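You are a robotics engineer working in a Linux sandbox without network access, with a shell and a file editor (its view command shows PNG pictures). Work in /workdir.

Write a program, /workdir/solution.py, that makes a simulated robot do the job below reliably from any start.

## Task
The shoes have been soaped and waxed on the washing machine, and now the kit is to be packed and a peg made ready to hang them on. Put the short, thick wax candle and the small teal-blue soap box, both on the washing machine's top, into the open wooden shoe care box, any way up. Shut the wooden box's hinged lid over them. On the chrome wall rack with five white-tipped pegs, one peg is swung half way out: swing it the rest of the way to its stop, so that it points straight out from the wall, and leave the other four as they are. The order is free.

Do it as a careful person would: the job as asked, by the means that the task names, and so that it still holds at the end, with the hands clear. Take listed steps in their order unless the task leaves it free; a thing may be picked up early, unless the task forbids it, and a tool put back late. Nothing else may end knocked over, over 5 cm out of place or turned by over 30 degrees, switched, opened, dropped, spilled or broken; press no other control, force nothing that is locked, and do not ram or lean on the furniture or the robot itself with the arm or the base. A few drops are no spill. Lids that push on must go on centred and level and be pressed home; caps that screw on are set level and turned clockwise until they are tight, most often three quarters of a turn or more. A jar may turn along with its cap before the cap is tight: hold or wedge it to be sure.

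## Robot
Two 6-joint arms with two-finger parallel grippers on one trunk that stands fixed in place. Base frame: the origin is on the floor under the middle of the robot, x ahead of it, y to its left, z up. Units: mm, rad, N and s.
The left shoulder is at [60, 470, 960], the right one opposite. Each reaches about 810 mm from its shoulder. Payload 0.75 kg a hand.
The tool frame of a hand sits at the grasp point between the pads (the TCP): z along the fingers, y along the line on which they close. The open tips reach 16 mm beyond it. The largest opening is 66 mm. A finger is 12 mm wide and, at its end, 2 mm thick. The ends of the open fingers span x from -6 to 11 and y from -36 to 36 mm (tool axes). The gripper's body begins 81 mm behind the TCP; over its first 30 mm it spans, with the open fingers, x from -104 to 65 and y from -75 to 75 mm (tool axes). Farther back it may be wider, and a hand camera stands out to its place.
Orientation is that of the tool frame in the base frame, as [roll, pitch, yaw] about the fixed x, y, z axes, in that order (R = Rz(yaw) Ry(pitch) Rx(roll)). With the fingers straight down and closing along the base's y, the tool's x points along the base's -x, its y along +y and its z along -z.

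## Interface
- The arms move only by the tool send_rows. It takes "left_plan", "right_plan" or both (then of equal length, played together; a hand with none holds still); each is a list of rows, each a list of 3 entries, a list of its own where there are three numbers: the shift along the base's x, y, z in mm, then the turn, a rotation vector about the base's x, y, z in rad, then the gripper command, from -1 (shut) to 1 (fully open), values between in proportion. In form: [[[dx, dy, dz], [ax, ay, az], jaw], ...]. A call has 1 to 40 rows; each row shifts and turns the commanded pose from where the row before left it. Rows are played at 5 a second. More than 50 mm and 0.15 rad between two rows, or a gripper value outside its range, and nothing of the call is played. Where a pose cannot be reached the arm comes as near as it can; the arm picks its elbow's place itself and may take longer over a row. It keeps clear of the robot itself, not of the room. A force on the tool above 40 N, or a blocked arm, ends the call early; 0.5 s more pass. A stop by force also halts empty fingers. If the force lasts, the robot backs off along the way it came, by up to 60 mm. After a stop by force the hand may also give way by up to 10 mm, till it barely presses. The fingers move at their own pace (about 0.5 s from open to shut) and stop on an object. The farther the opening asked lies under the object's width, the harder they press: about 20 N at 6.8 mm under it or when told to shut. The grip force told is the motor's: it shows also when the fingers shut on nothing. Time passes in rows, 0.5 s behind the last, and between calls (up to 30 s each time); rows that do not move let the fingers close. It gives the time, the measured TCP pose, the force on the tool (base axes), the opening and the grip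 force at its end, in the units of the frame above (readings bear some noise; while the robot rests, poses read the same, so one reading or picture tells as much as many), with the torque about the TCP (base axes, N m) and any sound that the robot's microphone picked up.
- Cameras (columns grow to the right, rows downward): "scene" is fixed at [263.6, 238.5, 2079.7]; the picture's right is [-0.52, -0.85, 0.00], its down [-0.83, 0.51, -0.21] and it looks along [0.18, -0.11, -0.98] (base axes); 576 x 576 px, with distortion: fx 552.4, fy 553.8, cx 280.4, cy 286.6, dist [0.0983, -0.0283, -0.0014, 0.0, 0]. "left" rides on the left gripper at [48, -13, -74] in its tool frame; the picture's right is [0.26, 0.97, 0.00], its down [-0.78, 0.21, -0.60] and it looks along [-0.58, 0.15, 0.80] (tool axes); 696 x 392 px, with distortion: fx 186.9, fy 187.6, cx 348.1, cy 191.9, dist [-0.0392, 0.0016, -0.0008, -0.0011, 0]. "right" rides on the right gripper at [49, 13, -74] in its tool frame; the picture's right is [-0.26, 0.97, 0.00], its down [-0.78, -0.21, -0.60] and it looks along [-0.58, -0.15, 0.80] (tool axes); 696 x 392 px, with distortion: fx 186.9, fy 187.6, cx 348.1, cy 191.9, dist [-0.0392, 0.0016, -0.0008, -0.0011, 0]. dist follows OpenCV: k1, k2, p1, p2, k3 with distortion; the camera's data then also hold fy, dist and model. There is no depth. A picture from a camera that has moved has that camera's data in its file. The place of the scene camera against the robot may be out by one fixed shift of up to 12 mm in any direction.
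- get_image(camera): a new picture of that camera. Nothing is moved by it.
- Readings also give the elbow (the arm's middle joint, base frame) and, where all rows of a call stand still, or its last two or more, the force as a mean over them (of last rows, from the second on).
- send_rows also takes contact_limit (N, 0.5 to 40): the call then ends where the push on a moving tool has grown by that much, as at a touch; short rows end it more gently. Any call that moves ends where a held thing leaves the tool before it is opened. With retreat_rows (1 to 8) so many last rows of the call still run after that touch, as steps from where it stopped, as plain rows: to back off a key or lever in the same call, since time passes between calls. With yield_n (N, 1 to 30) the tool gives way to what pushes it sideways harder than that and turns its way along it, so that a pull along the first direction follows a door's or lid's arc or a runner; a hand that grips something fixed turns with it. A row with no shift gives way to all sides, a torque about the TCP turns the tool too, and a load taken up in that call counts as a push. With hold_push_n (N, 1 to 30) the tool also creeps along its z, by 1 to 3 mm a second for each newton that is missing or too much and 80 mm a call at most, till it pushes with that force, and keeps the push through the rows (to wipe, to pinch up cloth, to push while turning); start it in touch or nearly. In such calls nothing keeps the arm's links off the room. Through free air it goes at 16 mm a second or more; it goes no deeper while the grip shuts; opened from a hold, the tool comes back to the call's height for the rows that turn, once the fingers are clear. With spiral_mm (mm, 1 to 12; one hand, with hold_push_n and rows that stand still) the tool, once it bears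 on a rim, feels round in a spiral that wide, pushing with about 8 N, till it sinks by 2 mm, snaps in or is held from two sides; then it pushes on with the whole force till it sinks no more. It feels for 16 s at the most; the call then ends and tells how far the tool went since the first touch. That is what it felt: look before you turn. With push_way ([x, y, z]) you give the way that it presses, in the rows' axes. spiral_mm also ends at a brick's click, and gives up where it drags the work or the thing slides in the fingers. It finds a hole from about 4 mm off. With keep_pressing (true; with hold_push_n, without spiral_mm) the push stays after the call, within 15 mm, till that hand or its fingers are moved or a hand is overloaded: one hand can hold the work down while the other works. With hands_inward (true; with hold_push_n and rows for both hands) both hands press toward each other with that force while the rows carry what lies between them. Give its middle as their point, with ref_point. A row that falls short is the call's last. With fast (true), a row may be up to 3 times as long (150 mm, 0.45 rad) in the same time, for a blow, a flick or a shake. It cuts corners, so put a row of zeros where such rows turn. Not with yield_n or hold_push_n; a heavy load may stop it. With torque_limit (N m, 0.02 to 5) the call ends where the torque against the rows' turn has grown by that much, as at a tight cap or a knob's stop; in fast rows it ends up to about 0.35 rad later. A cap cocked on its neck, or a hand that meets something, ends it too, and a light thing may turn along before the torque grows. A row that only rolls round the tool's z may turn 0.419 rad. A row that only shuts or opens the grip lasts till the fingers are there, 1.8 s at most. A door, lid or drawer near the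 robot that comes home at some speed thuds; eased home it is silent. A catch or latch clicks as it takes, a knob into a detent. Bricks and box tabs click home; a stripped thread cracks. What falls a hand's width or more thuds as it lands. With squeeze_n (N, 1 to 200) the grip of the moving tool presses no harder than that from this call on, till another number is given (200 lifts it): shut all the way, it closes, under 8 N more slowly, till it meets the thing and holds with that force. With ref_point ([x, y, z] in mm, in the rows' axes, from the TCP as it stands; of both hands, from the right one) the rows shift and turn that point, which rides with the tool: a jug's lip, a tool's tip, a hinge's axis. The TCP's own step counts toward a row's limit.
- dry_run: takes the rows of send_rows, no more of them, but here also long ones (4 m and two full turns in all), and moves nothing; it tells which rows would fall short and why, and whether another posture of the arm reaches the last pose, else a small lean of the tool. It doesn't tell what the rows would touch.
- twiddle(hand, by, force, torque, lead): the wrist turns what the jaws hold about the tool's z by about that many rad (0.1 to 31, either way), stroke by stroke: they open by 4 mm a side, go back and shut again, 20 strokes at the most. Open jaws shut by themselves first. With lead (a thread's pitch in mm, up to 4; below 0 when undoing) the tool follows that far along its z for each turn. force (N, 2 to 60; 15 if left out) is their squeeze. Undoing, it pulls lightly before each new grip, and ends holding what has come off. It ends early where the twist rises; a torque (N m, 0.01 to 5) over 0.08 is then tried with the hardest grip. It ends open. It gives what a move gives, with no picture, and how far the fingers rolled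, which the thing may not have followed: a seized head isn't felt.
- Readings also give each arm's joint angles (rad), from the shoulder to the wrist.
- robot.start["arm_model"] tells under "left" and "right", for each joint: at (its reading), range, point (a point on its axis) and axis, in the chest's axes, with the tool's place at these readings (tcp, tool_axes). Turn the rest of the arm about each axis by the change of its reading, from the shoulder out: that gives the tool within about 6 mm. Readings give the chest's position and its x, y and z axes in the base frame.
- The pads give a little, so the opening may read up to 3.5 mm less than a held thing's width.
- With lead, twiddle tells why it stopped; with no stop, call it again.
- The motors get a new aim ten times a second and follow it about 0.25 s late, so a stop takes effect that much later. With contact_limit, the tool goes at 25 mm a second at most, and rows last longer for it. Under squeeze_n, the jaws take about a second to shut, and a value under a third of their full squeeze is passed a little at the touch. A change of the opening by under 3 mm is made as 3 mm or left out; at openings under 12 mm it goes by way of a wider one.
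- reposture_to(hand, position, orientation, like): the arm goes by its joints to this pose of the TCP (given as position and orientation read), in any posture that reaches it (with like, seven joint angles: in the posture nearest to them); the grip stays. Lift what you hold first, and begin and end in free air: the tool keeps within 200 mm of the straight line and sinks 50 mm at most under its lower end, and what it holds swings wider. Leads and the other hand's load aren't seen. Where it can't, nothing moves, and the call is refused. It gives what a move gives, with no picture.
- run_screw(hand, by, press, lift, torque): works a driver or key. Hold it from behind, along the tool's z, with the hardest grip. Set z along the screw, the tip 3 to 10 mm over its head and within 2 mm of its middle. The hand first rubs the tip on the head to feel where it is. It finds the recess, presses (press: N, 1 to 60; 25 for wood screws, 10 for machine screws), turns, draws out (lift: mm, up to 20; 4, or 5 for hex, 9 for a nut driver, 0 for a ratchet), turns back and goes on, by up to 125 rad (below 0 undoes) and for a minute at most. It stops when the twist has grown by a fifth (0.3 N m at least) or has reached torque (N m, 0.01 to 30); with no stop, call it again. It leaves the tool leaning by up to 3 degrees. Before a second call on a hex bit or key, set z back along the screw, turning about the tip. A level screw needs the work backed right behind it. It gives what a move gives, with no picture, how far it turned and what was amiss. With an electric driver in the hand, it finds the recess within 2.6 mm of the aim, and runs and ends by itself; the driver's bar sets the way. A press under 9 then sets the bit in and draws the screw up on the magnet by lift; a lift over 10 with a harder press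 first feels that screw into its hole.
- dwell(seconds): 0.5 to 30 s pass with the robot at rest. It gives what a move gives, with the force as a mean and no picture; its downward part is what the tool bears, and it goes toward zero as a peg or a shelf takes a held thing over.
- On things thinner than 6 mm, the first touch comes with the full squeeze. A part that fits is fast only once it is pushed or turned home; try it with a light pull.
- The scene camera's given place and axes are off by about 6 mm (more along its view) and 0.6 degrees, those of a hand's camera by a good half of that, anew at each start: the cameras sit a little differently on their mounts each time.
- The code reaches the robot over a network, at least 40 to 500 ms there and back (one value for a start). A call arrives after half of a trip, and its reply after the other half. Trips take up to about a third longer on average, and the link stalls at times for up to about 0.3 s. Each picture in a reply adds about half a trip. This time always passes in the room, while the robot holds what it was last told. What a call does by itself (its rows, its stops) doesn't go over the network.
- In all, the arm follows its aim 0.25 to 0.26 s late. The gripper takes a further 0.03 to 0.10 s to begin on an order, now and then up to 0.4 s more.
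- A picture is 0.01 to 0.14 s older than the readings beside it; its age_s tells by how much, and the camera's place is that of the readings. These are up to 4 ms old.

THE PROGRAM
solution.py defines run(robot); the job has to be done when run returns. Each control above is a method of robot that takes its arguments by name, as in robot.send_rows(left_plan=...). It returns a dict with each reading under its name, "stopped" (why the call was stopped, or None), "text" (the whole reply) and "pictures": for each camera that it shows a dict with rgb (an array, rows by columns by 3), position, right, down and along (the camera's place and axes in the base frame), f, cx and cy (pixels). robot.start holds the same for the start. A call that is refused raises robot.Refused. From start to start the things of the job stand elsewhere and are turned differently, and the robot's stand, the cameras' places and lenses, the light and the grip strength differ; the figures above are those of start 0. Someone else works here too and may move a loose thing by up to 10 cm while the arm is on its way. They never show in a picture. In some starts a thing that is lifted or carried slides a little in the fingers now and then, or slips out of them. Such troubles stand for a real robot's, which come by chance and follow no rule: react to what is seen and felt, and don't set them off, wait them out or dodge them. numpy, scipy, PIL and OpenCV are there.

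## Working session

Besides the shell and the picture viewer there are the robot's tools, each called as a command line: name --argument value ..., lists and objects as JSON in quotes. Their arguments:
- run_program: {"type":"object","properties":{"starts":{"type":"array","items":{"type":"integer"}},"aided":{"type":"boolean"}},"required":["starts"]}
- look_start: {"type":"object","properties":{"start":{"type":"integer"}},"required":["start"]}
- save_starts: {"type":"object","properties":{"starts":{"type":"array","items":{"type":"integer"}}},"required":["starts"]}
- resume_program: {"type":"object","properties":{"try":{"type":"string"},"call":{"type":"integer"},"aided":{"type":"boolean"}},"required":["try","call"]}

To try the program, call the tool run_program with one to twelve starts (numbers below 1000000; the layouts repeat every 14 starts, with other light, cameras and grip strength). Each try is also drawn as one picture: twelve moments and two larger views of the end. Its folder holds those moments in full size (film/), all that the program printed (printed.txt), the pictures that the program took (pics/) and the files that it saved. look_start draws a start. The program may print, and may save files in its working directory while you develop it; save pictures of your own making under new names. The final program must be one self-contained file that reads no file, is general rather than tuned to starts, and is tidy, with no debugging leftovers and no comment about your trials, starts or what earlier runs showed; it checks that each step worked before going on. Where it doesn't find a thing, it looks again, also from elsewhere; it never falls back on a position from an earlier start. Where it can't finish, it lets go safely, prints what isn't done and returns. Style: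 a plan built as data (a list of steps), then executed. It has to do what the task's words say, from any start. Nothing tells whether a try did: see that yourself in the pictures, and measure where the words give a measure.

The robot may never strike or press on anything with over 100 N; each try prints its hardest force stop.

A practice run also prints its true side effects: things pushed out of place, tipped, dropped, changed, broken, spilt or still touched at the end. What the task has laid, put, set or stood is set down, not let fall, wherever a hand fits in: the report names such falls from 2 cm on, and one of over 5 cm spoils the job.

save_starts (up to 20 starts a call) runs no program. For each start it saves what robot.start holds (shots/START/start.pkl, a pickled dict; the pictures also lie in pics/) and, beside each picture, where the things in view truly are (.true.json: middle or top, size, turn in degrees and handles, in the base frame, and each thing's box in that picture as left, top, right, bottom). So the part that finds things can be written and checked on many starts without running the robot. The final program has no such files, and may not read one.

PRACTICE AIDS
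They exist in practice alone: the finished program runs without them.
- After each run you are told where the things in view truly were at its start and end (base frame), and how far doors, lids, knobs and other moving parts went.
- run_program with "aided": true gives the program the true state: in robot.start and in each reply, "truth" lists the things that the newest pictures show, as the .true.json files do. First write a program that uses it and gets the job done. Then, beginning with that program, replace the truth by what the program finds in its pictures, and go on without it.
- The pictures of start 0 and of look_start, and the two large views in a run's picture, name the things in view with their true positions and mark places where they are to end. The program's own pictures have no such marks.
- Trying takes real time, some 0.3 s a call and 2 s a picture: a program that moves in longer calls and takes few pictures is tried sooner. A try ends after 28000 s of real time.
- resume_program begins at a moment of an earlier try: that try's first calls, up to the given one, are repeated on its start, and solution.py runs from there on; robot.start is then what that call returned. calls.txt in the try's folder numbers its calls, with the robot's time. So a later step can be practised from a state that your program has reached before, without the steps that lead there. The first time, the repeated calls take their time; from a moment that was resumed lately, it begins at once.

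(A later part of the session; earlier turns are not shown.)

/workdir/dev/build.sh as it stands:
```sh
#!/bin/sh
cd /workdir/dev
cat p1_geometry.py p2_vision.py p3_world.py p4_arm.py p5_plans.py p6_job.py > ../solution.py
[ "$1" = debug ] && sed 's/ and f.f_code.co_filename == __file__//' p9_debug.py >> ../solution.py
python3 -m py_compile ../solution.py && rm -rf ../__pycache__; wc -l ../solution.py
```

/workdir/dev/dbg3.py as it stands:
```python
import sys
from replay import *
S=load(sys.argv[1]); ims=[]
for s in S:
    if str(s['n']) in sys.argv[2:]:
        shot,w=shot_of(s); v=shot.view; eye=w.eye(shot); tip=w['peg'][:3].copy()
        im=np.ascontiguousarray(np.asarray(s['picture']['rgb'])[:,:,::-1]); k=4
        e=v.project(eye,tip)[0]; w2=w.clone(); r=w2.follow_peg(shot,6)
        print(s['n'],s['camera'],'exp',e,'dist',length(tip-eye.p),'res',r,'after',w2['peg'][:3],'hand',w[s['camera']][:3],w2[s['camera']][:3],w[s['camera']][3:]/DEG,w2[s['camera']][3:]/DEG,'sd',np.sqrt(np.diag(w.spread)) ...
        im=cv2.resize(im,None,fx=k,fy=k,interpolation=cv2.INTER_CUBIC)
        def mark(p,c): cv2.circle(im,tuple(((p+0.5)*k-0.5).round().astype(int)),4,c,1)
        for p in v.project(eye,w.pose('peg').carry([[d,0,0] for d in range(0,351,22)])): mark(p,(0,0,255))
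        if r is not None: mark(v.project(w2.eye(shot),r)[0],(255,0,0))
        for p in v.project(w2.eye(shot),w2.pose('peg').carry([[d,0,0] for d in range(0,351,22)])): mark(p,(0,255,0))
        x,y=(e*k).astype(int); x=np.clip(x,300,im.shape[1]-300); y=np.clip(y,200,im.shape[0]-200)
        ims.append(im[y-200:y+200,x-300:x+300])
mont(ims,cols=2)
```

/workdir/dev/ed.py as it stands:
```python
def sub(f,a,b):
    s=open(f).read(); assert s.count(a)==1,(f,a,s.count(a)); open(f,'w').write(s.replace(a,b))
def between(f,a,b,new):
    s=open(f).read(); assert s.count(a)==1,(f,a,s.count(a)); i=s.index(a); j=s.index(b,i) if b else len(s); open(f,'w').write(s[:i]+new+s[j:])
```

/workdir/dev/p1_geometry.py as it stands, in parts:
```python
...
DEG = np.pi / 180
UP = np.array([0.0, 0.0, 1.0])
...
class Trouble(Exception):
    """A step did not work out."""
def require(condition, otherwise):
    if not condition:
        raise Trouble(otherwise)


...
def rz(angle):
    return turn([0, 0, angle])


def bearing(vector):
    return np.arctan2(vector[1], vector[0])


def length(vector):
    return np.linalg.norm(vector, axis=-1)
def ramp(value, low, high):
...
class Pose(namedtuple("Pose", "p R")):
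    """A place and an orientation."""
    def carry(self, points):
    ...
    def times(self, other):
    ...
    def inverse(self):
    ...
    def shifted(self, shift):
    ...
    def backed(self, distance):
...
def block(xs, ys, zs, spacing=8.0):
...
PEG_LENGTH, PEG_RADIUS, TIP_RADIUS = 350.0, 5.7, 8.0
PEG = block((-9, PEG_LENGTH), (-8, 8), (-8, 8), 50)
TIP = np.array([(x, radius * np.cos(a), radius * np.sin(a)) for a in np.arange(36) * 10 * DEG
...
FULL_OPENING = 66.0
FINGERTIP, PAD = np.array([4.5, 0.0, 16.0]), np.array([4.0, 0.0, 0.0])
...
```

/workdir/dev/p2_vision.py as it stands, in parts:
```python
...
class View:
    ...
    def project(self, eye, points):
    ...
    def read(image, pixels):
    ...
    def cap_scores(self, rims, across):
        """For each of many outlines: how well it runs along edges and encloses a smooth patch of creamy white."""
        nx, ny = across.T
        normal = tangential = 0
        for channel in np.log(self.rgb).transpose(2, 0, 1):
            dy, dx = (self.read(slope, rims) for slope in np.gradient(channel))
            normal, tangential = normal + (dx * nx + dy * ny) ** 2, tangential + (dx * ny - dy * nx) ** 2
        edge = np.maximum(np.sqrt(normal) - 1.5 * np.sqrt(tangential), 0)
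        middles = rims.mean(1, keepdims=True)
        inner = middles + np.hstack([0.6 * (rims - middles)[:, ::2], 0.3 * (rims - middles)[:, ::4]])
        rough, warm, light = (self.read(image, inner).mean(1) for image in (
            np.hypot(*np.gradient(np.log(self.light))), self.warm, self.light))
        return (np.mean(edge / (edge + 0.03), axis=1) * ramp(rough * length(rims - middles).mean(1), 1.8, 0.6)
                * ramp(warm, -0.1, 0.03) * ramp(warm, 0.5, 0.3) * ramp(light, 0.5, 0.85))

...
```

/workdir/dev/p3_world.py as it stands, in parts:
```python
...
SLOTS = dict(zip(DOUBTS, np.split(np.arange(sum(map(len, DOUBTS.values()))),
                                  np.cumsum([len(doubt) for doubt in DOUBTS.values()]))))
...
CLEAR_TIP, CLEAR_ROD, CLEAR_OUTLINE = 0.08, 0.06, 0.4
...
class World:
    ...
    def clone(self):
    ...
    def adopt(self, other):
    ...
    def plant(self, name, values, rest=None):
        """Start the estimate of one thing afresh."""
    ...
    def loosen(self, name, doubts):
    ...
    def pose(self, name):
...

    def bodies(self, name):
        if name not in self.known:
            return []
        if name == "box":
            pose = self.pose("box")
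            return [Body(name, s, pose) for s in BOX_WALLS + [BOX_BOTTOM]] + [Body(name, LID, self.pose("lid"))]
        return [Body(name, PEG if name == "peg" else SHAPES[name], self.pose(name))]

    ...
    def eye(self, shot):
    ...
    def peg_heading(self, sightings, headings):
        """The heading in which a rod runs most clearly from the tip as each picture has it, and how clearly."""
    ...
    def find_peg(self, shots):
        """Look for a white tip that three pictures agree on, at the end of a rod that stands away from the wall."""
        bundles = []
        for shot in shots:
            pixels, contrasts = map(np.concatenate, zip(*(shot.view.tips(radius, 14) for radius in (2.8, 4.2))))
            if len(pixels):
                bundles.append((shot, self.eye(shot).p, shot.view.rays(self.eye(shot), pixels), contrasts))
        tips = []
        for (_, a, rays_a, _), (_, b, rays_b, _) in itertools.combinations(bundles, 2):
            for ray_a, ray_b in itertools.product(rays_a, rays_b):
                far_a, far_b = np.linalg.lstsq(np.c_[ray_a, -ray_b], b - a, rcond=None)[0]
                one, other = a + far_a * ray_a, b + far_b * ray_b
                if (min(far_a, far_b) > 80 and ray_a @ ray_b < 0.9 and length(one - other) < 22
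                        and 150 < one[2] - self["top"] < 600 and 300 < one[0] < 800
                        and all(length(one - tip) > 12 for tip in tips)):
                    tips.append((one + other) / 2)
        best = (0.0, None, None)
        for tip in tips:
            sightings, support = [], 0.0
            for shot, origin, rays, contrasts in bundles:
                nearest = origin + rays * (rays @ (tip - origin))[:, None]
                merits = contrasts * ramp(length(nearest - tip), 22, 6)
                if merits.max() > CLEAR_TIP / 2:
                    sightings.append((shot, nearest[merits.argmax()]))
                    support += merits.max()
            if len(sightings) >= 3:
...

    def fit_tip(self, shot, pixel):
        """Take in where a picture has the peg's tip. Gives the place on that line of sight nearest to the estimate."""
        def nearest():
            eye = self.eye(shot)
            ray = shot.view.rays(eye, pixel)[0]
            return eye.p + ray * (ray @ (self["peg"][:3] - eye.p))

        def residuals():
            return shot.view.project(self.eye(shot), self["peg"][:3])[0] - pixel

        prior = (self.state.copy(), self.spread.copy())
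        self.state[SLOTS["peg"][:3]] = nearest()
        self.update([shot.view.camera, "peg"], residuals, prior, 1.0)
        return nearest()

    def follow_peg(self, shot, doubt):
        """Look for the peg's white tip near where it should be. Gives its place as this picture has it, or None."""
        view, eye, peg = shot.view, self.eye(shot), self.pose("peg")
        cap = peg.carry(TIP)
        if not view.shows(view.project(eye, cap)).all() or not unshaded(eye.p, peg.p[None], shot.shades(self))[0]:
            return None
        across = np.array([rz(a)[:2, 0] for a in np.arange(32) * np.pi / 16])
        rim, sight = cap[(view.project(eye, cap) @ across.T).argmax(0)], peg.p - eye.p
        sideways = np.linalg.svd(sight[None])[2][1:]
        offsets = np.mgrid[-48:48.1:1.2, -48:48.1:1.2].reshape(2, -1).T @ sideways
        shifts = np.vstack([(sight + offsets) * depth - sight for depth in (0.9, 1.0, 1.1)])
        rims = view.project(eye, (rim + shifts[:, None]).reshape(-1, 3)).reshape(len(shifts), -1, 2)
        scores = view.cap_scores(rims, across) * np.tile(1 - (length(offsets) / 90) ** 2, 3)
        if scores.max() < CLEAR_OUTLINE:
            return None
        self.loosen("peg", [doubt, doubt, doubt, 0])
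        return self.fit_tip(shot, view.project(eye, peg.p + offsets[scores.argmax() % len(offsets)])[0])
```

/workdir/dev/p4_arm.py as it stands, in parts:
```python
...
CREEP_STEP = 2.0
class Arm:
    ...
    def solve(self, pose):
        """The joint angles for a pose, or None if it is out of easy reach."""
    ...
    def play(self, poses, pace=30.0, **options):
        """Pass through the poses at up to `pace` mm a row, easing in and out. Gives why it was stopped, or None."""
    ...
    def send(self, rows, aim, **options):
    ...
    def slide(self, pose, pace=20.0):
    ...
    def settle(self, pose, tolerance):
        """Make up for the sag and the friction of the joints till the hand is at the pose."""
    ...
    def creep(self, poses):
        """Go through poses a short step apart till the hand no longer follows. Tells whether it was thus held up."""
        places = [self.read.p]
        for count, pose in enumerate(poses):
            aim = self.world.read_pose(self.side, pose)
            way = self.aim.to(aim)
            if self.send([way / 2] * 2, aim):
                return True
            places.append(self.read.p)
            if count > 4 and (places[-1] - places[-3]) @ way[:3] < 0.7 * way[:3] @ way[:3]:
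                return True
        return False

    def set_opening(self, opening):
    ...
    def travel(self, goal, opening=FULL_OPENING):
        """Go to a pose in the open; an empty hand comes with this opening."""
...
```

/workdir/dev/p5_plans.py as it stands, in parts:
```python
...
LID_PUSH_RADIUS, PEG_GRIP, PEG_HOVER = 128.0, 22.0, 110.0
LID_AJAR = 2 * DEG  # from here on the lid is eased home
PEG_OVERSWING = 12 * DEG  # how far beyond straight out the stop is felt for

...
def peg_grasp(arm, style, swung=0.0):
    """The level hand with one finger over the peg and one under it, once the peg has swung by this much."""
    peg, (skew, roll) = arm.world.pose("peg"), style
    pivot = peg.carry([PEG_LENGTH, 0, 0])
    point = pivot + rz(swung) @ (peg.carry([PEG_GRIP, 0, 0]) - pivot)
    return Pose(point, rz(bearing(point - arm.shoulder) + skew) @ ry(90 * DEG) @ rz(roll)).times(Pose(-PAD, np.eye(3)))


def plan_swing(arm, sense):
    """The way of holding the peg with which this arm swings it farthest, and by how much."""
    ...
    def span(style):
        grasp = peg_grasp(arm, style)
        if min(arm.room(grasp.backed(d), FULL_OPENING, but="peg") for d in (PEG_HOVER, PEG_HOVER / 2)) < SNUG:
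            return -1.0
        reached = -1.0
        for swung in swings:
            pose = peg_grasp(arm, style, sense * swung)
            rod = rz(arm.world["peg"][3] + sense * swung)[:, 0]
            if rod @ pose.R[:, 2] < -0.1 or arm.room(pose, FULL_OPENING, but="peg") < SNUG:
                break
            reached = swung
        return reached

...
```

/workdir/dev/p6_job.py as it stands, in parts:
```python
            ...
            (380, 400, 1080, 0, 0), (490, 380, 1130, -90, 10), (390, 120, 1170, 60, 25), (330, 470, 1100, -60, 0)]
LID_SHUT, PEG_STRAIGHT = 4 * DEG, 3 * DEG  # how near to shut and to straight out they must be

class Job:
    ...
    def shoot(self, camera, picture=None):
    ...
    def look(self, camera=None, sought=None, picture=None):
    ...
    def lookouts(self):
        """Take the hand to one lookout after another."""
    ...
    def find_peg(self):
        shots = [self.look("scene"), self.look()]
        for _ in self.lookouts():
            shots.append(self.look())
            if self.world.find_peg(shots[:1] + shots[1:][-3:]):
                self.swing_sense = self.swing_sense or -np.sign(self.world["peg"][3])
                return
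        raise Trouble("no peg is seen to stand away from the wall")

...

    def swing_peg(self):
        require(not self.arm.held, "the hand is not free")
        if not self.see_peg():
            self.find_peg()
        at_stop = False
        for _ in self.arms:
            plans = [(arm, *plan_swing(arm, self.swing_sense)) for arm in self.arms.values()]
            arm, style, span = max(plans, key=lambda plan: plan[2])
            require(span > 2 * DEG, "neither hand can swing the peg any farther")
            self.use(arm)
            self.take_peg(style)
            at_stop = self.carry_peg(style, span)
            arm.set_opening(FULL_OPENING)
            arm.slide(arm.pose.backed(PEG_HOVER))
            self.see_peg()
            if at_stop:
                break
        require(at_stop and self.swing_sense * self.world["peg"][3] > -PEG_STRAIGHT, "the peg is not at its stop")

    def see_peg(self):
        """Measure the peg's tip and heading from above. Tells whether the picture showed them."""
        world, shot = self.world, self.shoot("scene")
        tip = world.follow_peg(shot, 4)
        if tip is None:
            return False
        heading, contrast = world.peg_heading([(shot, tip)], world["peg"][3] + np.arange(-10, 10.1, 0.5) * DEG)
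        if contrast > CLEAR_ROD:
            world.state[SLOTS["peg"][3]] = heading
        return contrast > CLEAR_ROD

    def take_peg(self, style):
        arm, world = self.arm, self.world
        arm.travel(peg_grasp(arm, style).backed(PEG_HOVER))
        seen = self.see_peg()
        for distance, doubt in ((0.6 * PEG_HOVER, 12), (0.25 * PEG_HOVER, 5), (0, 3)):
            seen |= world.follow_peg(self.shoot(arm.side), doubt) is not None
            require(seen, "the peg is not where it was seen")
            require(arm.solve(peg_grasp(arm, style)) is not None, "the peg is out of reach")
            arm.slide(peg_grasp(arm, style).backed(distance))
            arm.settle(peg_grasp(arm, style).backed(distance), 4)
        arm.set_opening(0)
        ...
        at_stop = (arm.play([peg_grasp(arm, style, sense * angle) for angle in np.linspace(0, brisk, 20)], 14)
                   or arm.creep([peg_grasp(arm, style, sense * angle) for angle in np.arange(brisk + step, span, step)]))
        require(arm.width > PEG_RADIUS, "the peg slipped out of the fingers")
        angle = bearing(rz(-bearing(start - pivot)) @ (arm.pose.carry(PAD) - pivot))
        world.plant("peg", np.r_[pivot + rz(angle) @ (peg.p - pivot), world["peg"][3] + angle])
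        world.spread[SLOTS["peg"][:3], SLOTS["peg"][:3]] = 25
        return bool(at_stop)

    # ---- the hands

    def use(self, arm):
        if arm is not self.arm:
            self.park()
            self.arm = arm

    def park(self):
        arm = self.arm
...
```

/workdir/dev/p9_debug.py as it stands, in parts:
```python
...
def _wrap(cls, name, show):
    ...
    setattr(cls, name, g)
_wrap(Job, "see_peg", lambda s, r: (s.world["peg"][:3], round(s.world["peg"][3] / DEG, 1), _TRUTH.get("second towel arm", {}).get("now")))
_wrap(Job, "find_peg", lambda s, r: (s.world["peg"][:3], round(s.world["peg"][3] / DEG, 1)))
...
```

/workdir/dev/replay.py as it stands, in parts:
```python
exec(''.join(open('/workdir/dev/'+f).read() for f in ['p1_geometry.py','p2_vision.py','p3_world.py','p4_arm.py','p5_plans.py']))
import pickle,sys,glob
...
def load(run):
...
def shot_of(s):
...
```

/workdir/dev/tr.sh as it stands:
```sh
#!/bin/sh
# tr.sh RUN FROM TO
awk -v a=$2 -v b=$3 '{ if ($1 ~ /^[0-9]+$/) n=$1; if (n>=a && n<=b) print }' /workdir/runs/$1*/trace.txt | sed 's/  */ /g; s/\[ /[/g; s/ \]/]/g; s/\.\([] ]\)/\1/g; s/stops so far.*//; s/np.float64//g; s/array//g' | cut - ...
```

run_program --starts '[3,8,11,10]' --aided true

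```text
start 3: the program ran to its end; ended at 205 s after 146 calls; force stops 0; side effects: none; picture: runs/008_start3/film.png
truly, at the start (base frame, mm): pillar candle middle [304.0, 297.0, 875.0], turned 128.0 degrees; shoe care box middle [456.0, 153.0, 910.0], turned -7.0 degrees; laundry soap box middle [506.0, 289.0, 880.0], turned -11.0 degrees; shoe care box lid middle [467.0, 247.0, 1046.0], turned to 100.0 degrees (shut 0.0, open 100.0); second towel arm middle [704.0, 6.0, 1165.0], turned to 45.0 degrees (shut 0.0, open 95.0); floor rag middle [420.0, 499.0, 862.0], its own corners [[423.0, 526.0, 853.0], [490.0, 408.0, 853.0], [287.0, 513.0, 855.0], [466.0, 619.0, 856.0]], 55% lying open; water heater knob middle [630.0, -360.0, 1230.0], turned to 0.0 degrees (shut 0.0, open 130.0); washing machine program dial middle [256.0, 385.0, 776.0], turned to 0.0 degrees (shut 0.0, open 315.0); washing machine soap drawer middle [347.0, 566.0, 770.0], slid to 0.0 (shut 0.0, open 200.0)
truly, at the end (base frame, mm): shoe care box middle [456.0, 153.0, 910.0], turned -7.0 degrees; shoe care box lid middle [456.0, 152.0, 974.0], turned to -0.0 degrees (shut 0.0, open 100.0); second towel arm middle [661.0, -113.0, 1165.0], turned to 95.0 degrees (shut 0.0, open 95.0); floor rag middle [420.0, 499.0, 862.0], its own corners [[423.0, 526.0, 853.0], [490.0, 408.0, 853.0], [287.0, 513.0, 855.0], [466.0, 619.0, 856.0]], 55% lying open; water heater knob middle [630.0, -360.0, 1230.0], turned to 0.0 degrees (shut 0.0, open 130.0); washing machine program dial middle [256.0, 385.0, 776.0], turned to 0.0 degrees (shut 0.0, open 315.0); washing machine soap drawer middle [347.0, 566.0, 770.0], slid to 0.0 (shut 0.0, open 200.0)
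truly, parts that move: shoe care box lid turns from 0 (shut) to 100 (open) degrees: 100 at the start, -0 to 100 on the way, -0 at the end; second towel arm turns from 0 (shut) to 95 (open) degrees: 45 at the start, 45 to 95 on the way, 95 at the end; water heater knob turns from 0 (shut) to 130 (open) degrees: 0 at the start, 0 to 0 on the way, 0 at the end; washing machine program dial turns from 0 (shut) to 315 (open) degrees: 0 at the start, 0 to 0 on the way, 0 at the end; washing machine soap drawer slides from 0 (shut) to 200 (open) mm: 0 at the start, 0 to 0 on the way, 0 at the end; washing machine power button slides from 0 (shut) to 2 (open) mm: -0 at the start, -0 to -0 on the way, -0 at the end; washing machine start button slides from 0 (shut) to 2 (open) mm: -0 at the start, -0 to -0 on the way, -0 at the end; lowest towel arm turns from 0 (shut) to 95 (open) degrees: 0 at the start, 0 to 0 on the way, 0 at the end
All done.

start 8: the program ran to its end; ended at 266 s after 159 calls; force stops 2, the hardest at 40 N; side effects: none; picture: runs/008_start8/film.png
truly, at the start (base frame, mm): pillar candle middle [322.0, 374.0, 875.0], turned -180.0 degrees; shoe care box middle [423.0, 229.0, 910.0], turned -16.0 degrees; laundry soap box middle [410.0, 375.0, 880.0], turned 0.0 degrees; shoe care box lid middle [449.0, 320.0, 1046.0], turned to 100.0 degrees (shut 0.0, open 100.0); second towel arm middle [704.0, 56.0, 1165.0], turned to 45.0 degrees (shut 0.0, open 95.0); floor rag middle [420.0, 549.0, 862.0], its own corners [[423.0, 576.0, 853.0], [490.0, 458.0, 853.0], [287.0, 563.0, 855.0], [466.0, 669.0, 856.0]], 55% lying open; spark button middle [640.0, -440.0, 1230.0], slid to -0.0 (shut 0.0, open 3.0); water heater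 knob middle [630.0, -310.0, 1230.0], turned to 0.0 degrees (shut 0.0, open 130.0); washing machine program dial middle [256.0, 435.0, 776.0], turned to 0.0 degrees (shut 0.0, open 315.0); washing machine soap drawer middle [347.0, 616.0, 770.0], slid to 0.0 (shut 0.0, open 200.0); washing machine power button middle [264.0, 280.0, 760.0], slid to -0.0 (shut 0.0, open 2.0)
truly, at the end (base frame, mm): shoe care box middle [423.0, 229.0, 910.0], turned -16.0 degrees; shoe care box lid middle [423.0, 228.0, 974.0], turned to -0.0 degrees (shut 0.0, open 100.0); second towel arm middle [661.0, -63.0, 1165.0], turned to 95.0 degrees (shut 0.0, open 95.0); floor rag middle [420.0, 549.0, 862.0], its own corners [[423.0, 576.0, 853.0], [490.0, 458.0, 853.0], [287.0, 563.0, 855.0], [466.0, 669.0, 856.0]], 55% lying open; spark button middle [640.0, -440.0, 1230.0], slid to -0.0 (shut 0.0, open 3.0); water heater knob middle [630.0, -310.0, 1230.0], turned to 0.0 degrees (shut 0.0, open 130.0); washing machine program dial middle [256.0, 435.0, 776.0], turned to 0.0 degrees (shut 0.0, open 315.0); washing machine soap drawer middle [347.0, 616.0, 770.0], slid to 0.0 (shut 0.0, open 200.0)
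truly, parts that move: shoe care box lid turns from 0 (shut) to 100 (open) degrees: 100 at the start, -0 to 100 on the way, -0 at the end; second towel arm turns from 0 (shut) to 95 (open) degrees: 45 at the start, 45 to 95 on the way, 95 at the end; spark button slides from 0 (shut) to 3 (open) mm: -0 at the start, -0 to -0 on the way, -0 at the end; water heater knob turns from 0 (shut) to 130 (open) degrees: 0 at the start, 0 to 0 on the way, 0 at the end; washing machine program dial turns from 0 (shut) to 315 (open) degrees: 0 at the start, 0 to 0 on the way, 0 at the end; washing machine soap drawer slides from 0 (shut) to 200 (open) mm: 0 at the start, 0 to 0 on the way, 0 at the end; washing machine power button slides from 0 (shut) to 2 (open) mm: -0 at the start, -0 to -0 on the way, -0 at the end; washing machine start button slides from 0 (shut) to 2 (open) mm: -0 at the start, -0 to -0 on the way, -0 at the end
Trouble: the peg slipped out of the fingers.
  at call 129
Trouble: neither hand can swing the peg any farther.
  at call 138
All done.

start 11: the program ran to its end; ended at 189 s after 109 calls; force stops 1, the hardest at 40 N; side effects: none; picture: runs/008_start11/film.png
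truly, at the start (base frame, mm): pillar candle middle [342.0, 358.0, 875.0], turned -106.0 degrees; shoe care box middle [406.0, 225.0, 910.0], turned -3.0 degrees; laundry soap box middle [477.0, 387.0, 880.0], turned -24.0 degrees; shoe care box lid middle [412.0, 319.0, 1046.0], turned to 100.0 degrees (shut 0.0, open 100.0); second towel arm middle [704.0, 56.0, 1165.0], turned to 45.0 degrees (shut 0.0, open 95.0); floor rag middle [420.0, 549.0, 862.0], its own corners [[423.0, 576.0, 853.0], [490.0, 458.0, 853.0], [287.0, 563.0, 855.0], [466.0, 669.0, 856.0]], 55% lying open; spark button middle [640.0, -440.0, 1230.0], slid to -0.0 (shut 0.0, open 3.0); water heater knob middle [630.0, -310.0, 1230.0], turned to 0.0 degrees (shut 0.0, open 130.0); washing machine program dial middle [256.0, 435.0, 776.0], turned to 0.0 degrees (shut 0.0, open 315.0); washing machine soap drawer middle [347.0, 616.0, 770.0], slid to 0.0 (shut 0.0, open 200.0)
truly, at the end (base frame, mm): shoe care box middle [406.0, 225.0, 910.0], turned -3.0 degrees; shoe care box lid middle [406.0, 224.0, 974.0], turned to -0.0 degrees (shut 0.0, open 100.0); second towel arm middle [661.0, -63.0, 1165.0], turned to 95.0 degrees (shut 0.0, open 95.0); floor rag middle [420.0, 549.0, 862.0], its own corners [[423.0, 576.0, 853.0], [490.0, 458.0, 853.0], [287.0, 563.0, 855.0], [466.0, 669.0, 856.0]], 55% lying open; spark button middle [640.0, -440.0, 1230.0], slid to -0.0 (shut 0.0, open 3.0); water heater knob middle [630.0, -310.0, 1230.0], turned to 0.0 degrees (shut 0.0, open 130.0); washing machine program dial middle [256.0, 435.0, 776.0], turned to 0.0 degrees (shut 0.0, open 315.0)
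truly, parts that move: shoe care box lid turns from 0 (shut) to 100 (open) degrees: 100 at the start, -0 to 100 on the way, -0 at the end; second towel arm turns from 0 (shut) to 95 (open) degrees: 45 at the start, 45 to 95 on the way, 95 at the end; spark button slides from 0 (shut) to 3 (open) mm: -0 at the start, -0 to -0 on the way, -0 at the end; water heater knob turns from 0 (shut) to 130 (open) degrees: 0 at the start, 0 to 0 on the way, 0 at the end; washing machine program dial turns from 0 (shut) to 315 (open) degrees: 0 at the start, 0 to 0 on the way, 0 at the end; washing machine soap drawer slides from 0 (shut) to 200 (open) mm: 0 at the start, 0 to 0 on the way, 0 at the end; lowest towel arm turns from 0 (shut) to 95 (open) degrees: 0 at the start, 0 to 0 on the way, 0 at the end; middle towel arm turns from 0 (shut) to 95 (open) degrees: 0 at the start, 0 to 0 on the way, 0 at the end
All done.

start 10: the program ran to its end; ended at 229 s after 148 calls; force stops 0; side effects: none; picture: runs/008_start10/film.png
truly, at the start (base frame, mm): pillar candle middle [324.0, 343.0, 875.0], turned 166.0 degrees; shoe care box middle [392.0, 153.0, 910.0], turned -177.0 degrees; laundry soap box middle [474.0, 282.0, 880.0], turned -13.0 degrees; shoe care box lid middle [397.0, 59.0, 1046.0], turned to 100.0 degrees (shut 0.0, open 100.0); second towel arm middle [704.0, 6.0, 1165.0], turned to 45.0 degrees (shut 0.0, open 95.0); floor rag middle [420.0, 499.0, 862.0], its own corners [[423.0, 526.0, 853.0], [490.0, 408.0, 853.0], [287.0, 513.0, 855.0], [466.0, 619.0, 856.0]], 55% lying open; spark button middle [640.0, -490.0, 1230.0], slid to -0.0 (shut 0.0, open 3.0); water heater knob middle [630.0, -360.0, 1230.0], turned to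 0.0 degrees (shut 0.0, open 130.0); washing machine program dial middle [256.0, 385.0, 776.0], turned to 0.0 degrees (shut 0.0, open 315.0); washing machine soap drawer middle [347.0, 566.0, 770.0], slid to 0.0 (shut 0.0, open 200.0)
truly, at the end (base frame, mm): shoe care box middle [392.0, 153.0, 910.0], turned -177.0 degrees; shoe care box lid middle [392.0, 154.0, 974.0], turned to -0.0 degrees (shut 0.0, open 100.0); second towel arm middle [660.0, -99.0, 1165.0], turned to 89.5 degrees (shut 0.0, open 95.0); floor rag middle [420.0, 499.0, 862.0], its own corners [[423.0, 526.0, 853.0], [490.0, 408.0, 853.0], [287.0, 513.0, 855.0], [466.0, 619.0, 856.0]], 55% lying open; spark button middle [640.0, -490.0, 1230.0], slid to -0.0 (shut 0.0, open 3.0); water heater knob middle [630.0, -360.0, 1230.0], turned to 0.0 degrees (shut 0.0, open 130.0); washing machine program dial middle [256.0, 385.0, 776.0], turned to 0.0 degrees (shut 0.0, open 315.0); washing machine soap drawer middle [347.0, 566.0, 770.0], slid to 0.0 (shut 0.0, open 200.0)
truly, parts that move: shoe care box lid turns from 0 (shut) to 100 (open) degrees: 100 at the start, -0 to 100 on the way, -0 at the end; second towel arm turns from 0 (shut) to 95 (open) degrees: 45 at the start, 44.9 to 94.9 on the way, 89.5 at the end; spark button slides from 0 (shut) to 3 (open) mm: -0 at the start, -0 to -0 on the way, -0 at the end; water heater knob turns from 0 (shut) to 130 (open) degrees: 0 at the start, 0 to 0 on the way, 0 at the end; washing machine program dial turns from 0 (shut) to 315 (open) degrees: 0 at the start, 0 to 0 on the way, 0 at the end; washing machine soap drawer slides from 0 (shut) to 200 (open) mm: 0 at the start, 0 to 0 on the way, 0 at the end; washing machine start button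 slides from 0 (shut) to 2 (open) mm: -0 at the start, -0 to -0 on the way, -0 at the end; lowest towel arm turns from 0 (shut) to 95 (open) degrees: 0 at the start, 0 to 0 on the way, 0 at the end
Trouble: the soap is no longer under the hand.
  at call 11
Trouble: the peg is not where it was seen.
  at call 137
Trouble: neither hand can swing the peg any farther.
  at call 142
Trouble: neither hand can swing the peg any farther.
  at call 147
Not done: swing the peg out to its stop.
```

```bash
cd /workdir/dev; ./tr.sh 008_start8 99 160 | awk '!/creep/ || /stopped/ || NR%4==0' | cut -c1-150; echo; ./tr.sh 008_start10 88 150 | awk '!/creep/ || /stopped/ || NR%4==0'| cut -c1-150
```

```text
102 t183 l creep<carry_peg 2 [478 -75 1169] lag [-9.7 -10.4 -1.8] [0.6 0.1 -1.5] F [-23 17 -0] w 9.0 
106 t188 l creep<carry_peg 2 [478 -82 1169] lag [-10.2 -10.4 -1.9] [0.4 -0.1 -1.8] F [-25 18 -0] w 9.0 
110 t193 l creep<carry_peg 2 [479 -89 1169] lag [-10.6 -9.7 -2] [0.4 -0.1 -1.6] F [-24 19 0] w 8.9 
114 t198 l creep<carry_peg 2 [479 -95 1168] lag [-10.7 -8.3 -2.3] [0.3 -0.4 -1.4] F [-30 26 -1] w 8.9 
118 t203 l creep<carry_peg 2 [483 -100 1169] lag [-7.9 -6.1 -2.2] [0.3 -0.1 -1.4] F [-28 27 0] w 7.7 
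122 t208 l creep<carry_peg 2 [487 -105 1168] lag [-5.4 -3.7 -2.3] [0.4 -0 -1] F [-28 29 0] w 6.5 
126 t213 l creep<carry_peg 2 [491 -112 1168] lag [-2.6 -2.8 -2.7] [0.4 -0.1 -0.6] F [-27 27 1] w 5.4 
129 t217 l creep<carry_peg 2 [493 -116 1168] lag [-2.1 -1.5 -2.5] [0.2 -0.6 -0.7] F [17 -15 7] w 3.2 stopped in row 2 (left hand): the force on the to
TROUBLE in swing_peg ()
130 t219 l set_opening<recover 2 [493 -116 1170] lag [-0.3 0 1.5] [-0.3 -0.1 -0.1] F [-1 1 1] w 19.2 
 follow_peg None
 see_peg (([557.1, 198.7, 1170.7]), (-43.5), 95.0)
132 LOOK scene top850 lid-4 box+0.79[-0.9 4] soap-0.00[-2.6 7.1] candle-0.00[-0.8 5.5] cpu17
133 LOOK left top850 lid-4 box-0.00[-0.9 4] soap-0.00[-2.6 7.1] candle-0.00[-0.8 5.5] cpu17
134 t222 l set_opening<travel 2 [493 -116 1170] lag [-0.2 -0.1 1.3] [-0.2 -0.2 -0.1] F [-8 8 -3] w 66.0 
135 t227 l travel<lookouts 17 [321 351 1231] lag [1.1 1 15.6] [-0.5 1.2 -1.2] F [10 -5 13] w 66.0 
136 LOOK left top850 lid-4 box+0.90[-0.1 10.3] soap-0.00[-2.4 8.3] candle-0.00[-0.6 6.5] cpu17
137 t230 l travel<lookouts 7 [299 263 1246] lag [-1.3 1.5 6.7] [0.7 0.4 -0.1] F [8 -6 14] w 66.0 
138 LOOK left top851 lid-4 box+0.85[-3 10.2] soap-0.00[-2.6 8] candle-0.00[-0.8 6.4] cpu18
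 find_peg (([462.4, -72.7, 1160.8]), (12.0))
TROUBLE in swing_peg ()
 follow_peg [464 -73 1163.7]
 see_peg (([463.1, -72.8, 1162.1]), (5.5), 95.0)
140 t237 l travel<take_peg 19 [383 -15 1173] lag [-1.4 4.4 8.3] [0.2 1.1 -0.5] F [0 -3 5] w 66.0 
 follow_peg [464.2 -73 1164.1]
 see_peg (([463.8, -73 , 1163.4]), (5.5), 95.0)
 follow_peg None
143 t240 l take_peg<swing_peg 5 [421 -44 1159] lag [-4.2 -0.3 -4.9] [1.1 0.6 -0.5] F [-10 17 -3] w 66.0 
144 t241 l settle<take_peg 1 [425 -45 1162] lag [-0.5 -1.8 -1.8] [0.6 0.2 -0.4] F [-8 18 -3] w 66.0 
 follow_peg [466.7 -71.3 1164.3]
146 t243 l take_peg<swing_peg 5 [461 -59 1164] lag [-1 0.7 -0.4] [-0.1 -0.1 -0] F [-11 21 -5] w 66.0 
 follow_peg None
148 t246 l take_peg<swing_peg 4 [488 -73 1164] lag [1 -0.1 -0.3] [0 -0 0] F [-15 21 -5] w 66.0 
149 t247 l set_opening<take_peg 2 [488 -73 1166] lag [1.1 -0.4 1.5] [-0.8 -0 -0] F [-7 11 -0] w 10.1 
150 t248 l carry_peg<g 1 [488 -73 1166] lag [1.7 -0.2 1.5] [-0.9 0.1 0.1] F [-14 23 -0] w 10.1 
152 t251 l creep<carry_peg 2 [489 -74 1166] lag [2.3 2.6 1.4] [-1.3 0.6 0.4] F [-21 33 0] w 9.9 
155 t255 l creep<carry_peg 2 [491 -75 1166] lag [3 7.2 1.7] [-1.1 1 1.3] F [-1 -1 1] w 9.7 stopped in row 2 (left hand): the force on the tool passed 
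 carry_peg (True, ([466.8, -73.7, 1164.2]), (5.9))
156 t257 l set_opening<swing_peg 2 [490 -75 1165] lag [-0.2 0.3 -0.9] [0.3 0.1 -0] F [-2 1 -1] w 65.6 
157 t260 l swing_peg<_attempt2 8 [395 -30 1159] lag [2.8 -5.3 -7.3] [0.9 0.2 -0] F [8 -19 2] w 65.6 
 follow_peg [466.3 -73.6 1163.3]
 see_peg (([466.4, -73.6, 1163.5]), (5.4), 95.0)
159 t266 l travel<park 22 [302 475 1174] lag [1.2 5.8 16.8] [2 0.8 1.2] F [9 -2 5] w 65.6 

90 t146 l shut_lid<_attempt2 6 [316 217 1045] lag [0.1 -0.2 -17.8] [1.7 1.6 0.1] F [2 -0 -9] w 0.0 
91 t148 l set_opening<shut_lid 2 [316 217 1046] lag [0.2 0.2 -8.4] [0.8 0.8 0] F [0 -1 1] w 65.8 
92 t150 l travel<lookouts 8 [325 346 1209] lag [4.6 -4.3 -5.9] [0.5 0.5 -0.4] F [1 -3 -7] w 65.8 
 find_lid (True, (1.3))
 follow_peg [563.4 149.8 1175.3]
 see_peg (([562.3, 147.7, 1174.9]), (-45.0), 45.0)
95 t156 l travel<take_peg 18 [503 217 1182] lag [-3.8 0.3 9.1] [0.4 0.4 1.3] F [1 -0 6] w 65.8 
 follow_peg [563.4 148.8 1175.3]
 see_peg (([563.1, 148.5, 1175.2]), (-45.0), 45.0)
 follow_peg [559.8 143.6 1175.5]
98 t159 l take_peg<swing_peg 5 [534 184 1170] lag [0.5 4.6 -5.1] [0.5 1.5 1.2] F [-12 7 -2] w 65.8 
99 t160 l settle<take_peg 2 [533 179 1176] lag [-0.3 -0.1 0.7] [0 -0 -0.1] F [-12 5 -3] w 65.8 
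 follow_peg [560 146.1 1174.3]
101 t163 l take_peg<swing_peg 4 [558 152 1175] lag [-2 -1 1.1] [0.1 -0.2 -0.4] F [-13 8 -4] w 65.8 
 follow_peg [558 147.8 1172.6]
103 t165 l take_peg<swing_peg 3 [577 135 1172] lag [0.1 -0.3 -0.4] [0.2 -0.3 -0.2] F [-14 10 -2] w 65.8 
104 t166 l set_opening<take_peg 2 [578 135 1170] lag [1.1 -0.3 -2] [0.1 0.2 -0.1] F [-14 10 -1] w 10.6 
105 t171 l carry_peg<g 20 [479 -94 1170] lag [-2.6 -4.3 -2.7] [-0 0.3 -0.2] F [-14 13 2] w 9.1 
109 t176 l creep<carry_peg 2 [478 -102 1169] lag [-3.1 -5.2 -3.3] [-0.2 0.1 -0.5] F [-14 16 1] w 9.1 
113 t181 l creep<carry_peg 2 [478 -109 1169] lag [-3.4 -4.7 -3.7] [-0.2 0.3 -0.4] F [-14 15 0] w 8.9 
117 t186 l creep<carry_peg 2 [478 -118 1169] lag [-3.8 -5.4 -4.2] [-0.1 0.3 -0.3] F [-16 17 -1] w 9.1 
121 t190 l creep<carry_peg 2 [478 -126 1168] lag [-3.9 -5.8 -4.8] [0.2 0.4 -0.3] F [-17 15 1] w 8.9 
125 t195 l creep<carry_peg 2 [479 -133 1167] lag [-3.8 -5.4 -5.4] [0.1 0.3 -0.3] F [-18 15 0] w 8.9 
129 t200 l creep<carry_peg 2 [479 -141 1167] lag [-4.1 -5.8 -5.7] [0.3 0.4 -0.5] F [-19 15 -1] w 8.9 
 carry_peg (False, ([458.7, -146.4, 1172.7]), (7.7))
131 t203 l set_opening<swing_peg 2 [484 -139 1168] lag [0.8 -2.7 -5.2] [0.2 0.4 0.1] F [-6 7 1] w 66.0 
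132 t205 l swing_peg<_attempt2 8 [452 -44 1147] lag [6.7 -8 -21.1] [1 1.2 0.2] F [14 -17 -0] w 66.0 
 follow_peg None
 see_peg (([458.7, -146.4, 1172.7]), (7.7), 89.5)
134 t210 l travel<park 18 [303 474 1172] lag [2.9 3.8 13.7] [-2.2 1 -0.9] F [12 -0 8] w 66.0 
135 t214 r travel<take_peg 16 [430 -243 1175] lag [-1.9 -0.8 2.3] [-0.3 0 -0.6] F [0 -1 6] w 66.0 
 follow_peg None
 see_peg (([458.7, -146.4, 1172.7]), (7.7), 89.5)
 follow_peg None
TROUBLE in swing_peg ()
 follow_peg None
 see_peg (([458.7, -146.4, 1172.7]), (7.7), 89.5)
139 LOOK scene top852 lid1 box+0.91[1.9 3.8] soap-0.00[2.9 3.8] candle-0.00[4 4] cpu11
140 LOOK right top852 lid0 box+0.95[1.3 4.9] soap-0.00[2.7 4] candle-0.00[3.8 4.2] cpu11
141 t222 r travel<lookouts 17 [324 -347 1206] lag [4.6 2.3 -8.8] [-0.5 1.5 0.4] F [3 -1 -9] w 66.0 
142 LOOK right top852 lid0 box+0.88[-0.5 4.2] soap-0.00[2.4 3.7] candle-0.00[3.6 4.2] cpu11
 find_peg (([659.7, -188 , 1261.4]), (26.0))
TROUBLE in swing_peg ()
 follow_peg None
 see_peg (([659.7, -188 , 1261.4]), (26.0), 89.5)
144 LOOK scene top852 lid-0 box+0.93[0.3 4.2] soap-0.00[2.1 3.6] candle-0.00[3.3 4.2] cpu12
145 LOOK right top852 lid0 box+0.90[-0.8 4] soap-0.00[1.8 3.5] candle-0.00[3 4.2] cpu12
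146 t225 r travel<lookouts 1 [322 -349 1212] lag [2.6 1.1 -2.5] [-0.2 0.9 -0.1] F [4 4 2] w 66.0 
147 LOOK right top852 lid0 box+0.87[-0.8 3.8] soap-0.00[1.8 3.5] candle-0.00[3 4.2] cpu12
 find_peg (([655.9, -188.4, 1260.5]), (26.0))
TROUBLE in swing_peg ()
148 t229 r travel<park 8 [299 -470 1169] lag [-3.1 0.5 9.3] [-0.3 -2.1 0.5] F [1 1 3] w 66.0 
```

```bash
cd /workdir/dev; python3 - <<'E'
from ed import *
sub('p4_arm.py','''till the hand no longer follows. Tells whether it was thus held up."""
        places = [self.read.p]''','''till the hand lags or its grip slides. Tells whether it was held up."""
        places, width = [self.read.p], self.width''')
sub('p4_arm.py','''            if self.send([way / 2] * 2, aim):
                return True''','''            if self.send([way / 2] * 2, aim) or self.width < width - 1.2:
                return True''')
sub('p3_world.py','''        self.loosen("peg", [doubt, doubt, doubt, 0])
        return self.fit_tip(shot, view.project(eye, peg.p + offsets[scores.argmax() % len(offsets)])[0])
''','''        self.loosen("peg", [*doubts, 0])
        return self.fit_tip(shot, view.project(eye, peg.p + offsets[scores.argmax() % len(offsets)])[0])

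    def swing_peg(self, angle):
        self.state[SLOTS["peg"]] = np.r_[self.peg_at(angle).p, self["peg"][3] + angle]

    def measure_peg(self, shot):
        """Look for the peg along its arc, and measure its heading. Tells whether the picture showed it."""
        for angle in np.array([0, -12, 12, -24, 24, -36, 36]) * DEG:
            trial = self.clone()
            trial.swing_peg(angle)
            tip = trial.follow_peg(shot, (20, 20, 1))
            if tip is not None:
                heading, contrast = trial.peg_heading([(shot, tip)], trial["peg"][3] + np.arange(-14, 14.1, 0.5) * DEG)
                self.dbg = contrast
                if contrast > CLEAR_ROD:
                    trial.state[SLOTS["peg"][3]] = heading
                    self.adopt(trial)
                    self.dbg = contrast
                    return True
        return False
''')
sub('p3_world.py','def follow_peg(self, shot, doubt):','def follow_peg(self, shot, doubts):')
sub('p3_world.py','''    def bodies(self, name):''','''    def peg_at(self, swung):
        pivot = Pose(np.array([PEG_LENGTH, 0, 0]), np.eye(3))
        return self.pose("peg").times(Pose(pivot.p, rz(swung))).times(pivot.inverse())

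    def bodies(self, name):''')
between('p3_world.py','        best = (0.0, None, None)\n','    def fit_tip(','''        pegs = []
        for tip in tips:
            sightings, support = [], 0.0
            for shot, origin, rays, contrasts in bundles:
                nearest = origin + rays * (rays @ (tip - origin))[:, None]
                merits = contrasts * ramp(length(nearest - tip), 22, 6)
                if merits.max() > CLEAR_TIP / 2:
                    sightings.append((shot, nearest[merits.argmax()]))
                    support += merits.max()
            if len(sightings) >= 3:
                heading, contrast = self.peg_heading(sightings, np.arange(-76, 77, 1.0) * DEG)
                if contrast > CLEAR_ROD and 15 * DEG < abs(heading) < 70 * DEG:
                    pegs.append((support * contrast, np.r_[tip, heading], sightings))
        for _, values, sightings in sorted(pegs, key=lambda peg: -peg[0])[:3]:
            trial = self.clone()
            trial.plant("peg", values)
            for shot, tip in sightings:
                trial.fit_tip(shot, shot.view.project(self.eye(shot), tip)[0])
            if trial.follow_peg(shots[0], (3, 3, 1)) is not None and length(trial["peg"][:3] - values[:3]) < 25:
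                self.adopt(trial)
                return True
        return False

''')
sub('p3_world.py','at the end of a rod that stands away from the wall."""','at the end of a rod that is part way out."""')
sub('p5_plans.py','''    peg, (skew, roll) = arm.world.pose("peg"), style
    pivot = peg.carry([PEG_LENGTH, 0, 0])
    point = pivot + rz(swung) @ (peg.carry([PEG_GRIP, 0, 0]) - pivot)
''','''    point, (skew, roll) = arm.world.peg_at(swung).carry([PEG_GRIP, 0, 0]), style
''')
sub('p5_plans.py','''            rod = rz(arm.world["peg"][3] + sense * swung)[:, 0]
''','''            rod = arm.world.peg_at(sense * swung).R[:, 0]
''')
sub('p5_plans.py','PEG_OVERSWING = 12 * DEG  # how far beyond straight out the stop is felt for','PEG_OVERSWING = 11 * DEG  # how far beyond square to the wall the stop is felt for')
sub('p1_geometry.py','''PEG = block(''','''PEG_STOP = 5 * DEG  # the rack's stop lies a little beyond square to the wall
PEG = block(''')
sub('p6_job.py','LID_SHUT, PEG_STRAIGHT = 4 * DEG, 3 * DEG  # how near to shut and to straight out they must be','LID_SHUT, PEG_HOME = 4 * DEG, 2 * DEG  # how near to their stops they must be seen')
sub('p6_job.py','''        shots = [self.look("scene"), self.look()]
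        for _ in self.lookouts():
            shots.append(self.look())
            if self.world.find_peg(shots[:1] + shots[1:][-3:]):
                self.swing_sense = self.swing_sense or -np.sign(self.world["peg"][3])
                return''','''        overview, shots = self.look("scene"), [self.look()]
        for _ in self.lookouts():
            shots.append(self.look())
            if len(shots) > 3:
                overview = self.look("scene")
            if self.world.find_peg([overview] + shots[-3:]):
                self.swing_sense = -np.sign(self.world["peg"][3])
                return''')
between('p6_job.py','    def swing_peg(','    # ---- the hands','''    def swing_peg(self):
        require(not self.arm.held, "the hand is not free")
        short, stuck = self.peg_shortfall(), False
        for _ in self.arms:
            if short > PEG_HOME and not stuck:
                plans = [(arm, *plan_swing(arm, self.swing_sense)) for arm in self.arms.values()]
                arm, style, span = max(plans, key=lambda plan: plan[2])
                require(span > PEG_HOME, "neither hand can swing the peg any farther")
                self.use(arm)
                self.take_peg(style)
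                held_up = self.carry_peg(style, span)
                self.leave_peg()
                before, short = short, self.peg_shortfall()
                stuck = held_up and before - PEG_HOME < short < PEG_STOP + PEG_HOME
        require(short <= PEG_HOME or stuck, "the peg is not at its stop")

    def peg_shortfall(self):
        """By how much the peg is seen to be short of its stop."""
        if not self.world.measure_peg(self.shoot("scene")):
            self.park()
            require(self.world.measure_peg(self.shoot("scene")), "the peg is not seen")
        return PEG_STOP - self.swing_sense * self.world["peg"][3]

    def take_peg(self, style):
        arm, world, sightings = self.arm, self.world, 0
        arm.travel(peg_grasp(arm, style).backed(PEG_HOVER))
        for distance in (0.6 * PEG_HOVER, 0.25 * PEG_HOVER, 0):
            sightings += world.follow_peg(self.shoot(arm.side), [4 if sightings else 15] * 3) is not None
            require(arm.solve(peg_grasp(arm, style)) is not None, "the peg is out of reach")
            arm.slide(peg_grasp(arm, style).backed(distance))
            arm.settle(peg_grasp(arm, style).backed(distance), 4)
        arm.set_opening(0)
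        if not PEG_RADIUS < arm.width < 3 * TIP_RADIUS:
            self.leave_peg()
            raise Trouble("the fingers did not close on the peg")

    def carry_peg(self, style, span):
        """Swing the gripped peg: briskly till it is nearly straight, then step by step. Tells whether it was held up."""
        arm, world, sense = self.arm, self.world, self.swing_sense
        pivot = world.pose("peg").carry([PEG_LENGTH, 0, 0])
        start = arm.pose.carry(PAD) - pivot
        brisk, step = np.clip(-sense * world["peg"][3] - PEG_HOME, 0, span), CREEP_STEP / PEG_LENGTH
        held_up = (arm.play([peg_grasp(arm, style, sense * angle) for angle in np.linspace(0, brisk, 20)], 14)
                   or arm.creep([peg_grasp(arm, style, sense * angle) for angle in np.arange(brisk + step, span, step)]))
        world.swing_peg(bearing(rz(-bearing(start)) @ (arm.pose.carry(PAD) - pivot)))
        return bool(held_up)

    def leave_peg(self):
        """Open and draw off along the rod, where a touch would not turn it; a little upwards, as the arm sags."""
        arm, peg = self.arm, self.world.pose("peg")
        arm.set_opening(FULL_OPENING)
        here = arm.pose.shifted(UP * (peg.p[2] - arm.pose.p[2] + 6))
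        for distance in (20, 45, 95):
            arm.aim = arm.read
            arm.slide(here.shifted(-distance * peg.R[:, 0]))

''')
s=open('p9_debug.py').read()
s=s.replace('_wrap(Job, "see_peg", lambda s, r: (s.world["peg"][:3], round(s.world["peg"][3] / DEG, 1),','_wrap(World, "measure_peg", lambda s, r: (r, s["peg"][:3], round(s["peg"][3] / DEG, 1), round(getattr(s, "dbg", -1), 2),')
open('p9_debug.py','w').write(s)
sub('dbg3.py','follow_peg(shot,6)','follow_peg(shot,(6,6,6))')
E
./build.sh debug; python3 dbg3.py 008_start8 142 145 147 | cut -c1-120; python3 - <<'E'
exec(open('replay.py').read().split("if __name__")[0])
for s in load('008_start10'):
    if s['n'] in(133,136):
        shot,w=shot_of(s); print(w.measure_peg(shot),w['peg'][:3],w['peg'][3]/DEG,w.dbg)
E
```

```text
1536 ../solution.py
142 left exp [337.8 134.2] dist 181.4633383202532 res None after [ 463.8  -73.  1163.4] hand [ 0.5 -1.8 -1.4] [ 0.5 -1.8
145 left exp [351.6 153.1] dist 131.86950544951216 res [ 466.8  -71.1 1164.4] after [ 466.7  -71.2 1164.3] hand [ 0.4 -1
147 left exp [348.  186.3] dist 100.69560293105613 res None after [ 466.6  -71.4 1164.2] hand [-0.3 -1.7 -1.2] [-0.3 -1.
True [ 463.1  -88.3 1173.1] -0.3356568638750298 0.14536087214946747
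True [ 463.1  -88.3 1173.1] -0.3356568638750298 0.14966440200805664
```

View /tmp/a.png

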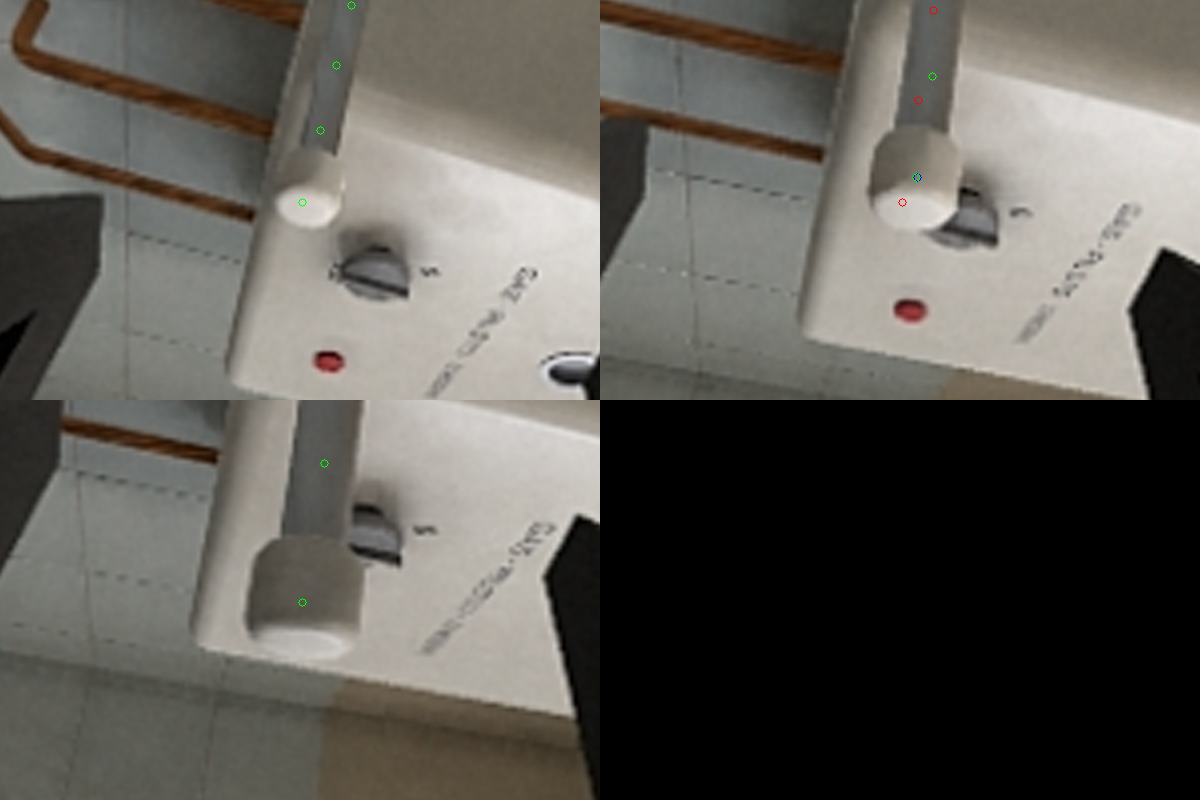

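```bash
cd /workdir/dev; sed -i 's/ramp(light, 0.5, 0.85))/ramp(light, 0.35, 0.7))/' p2_vision.py; ./build.sh debug
```

```text
1536 ../solution.py
```

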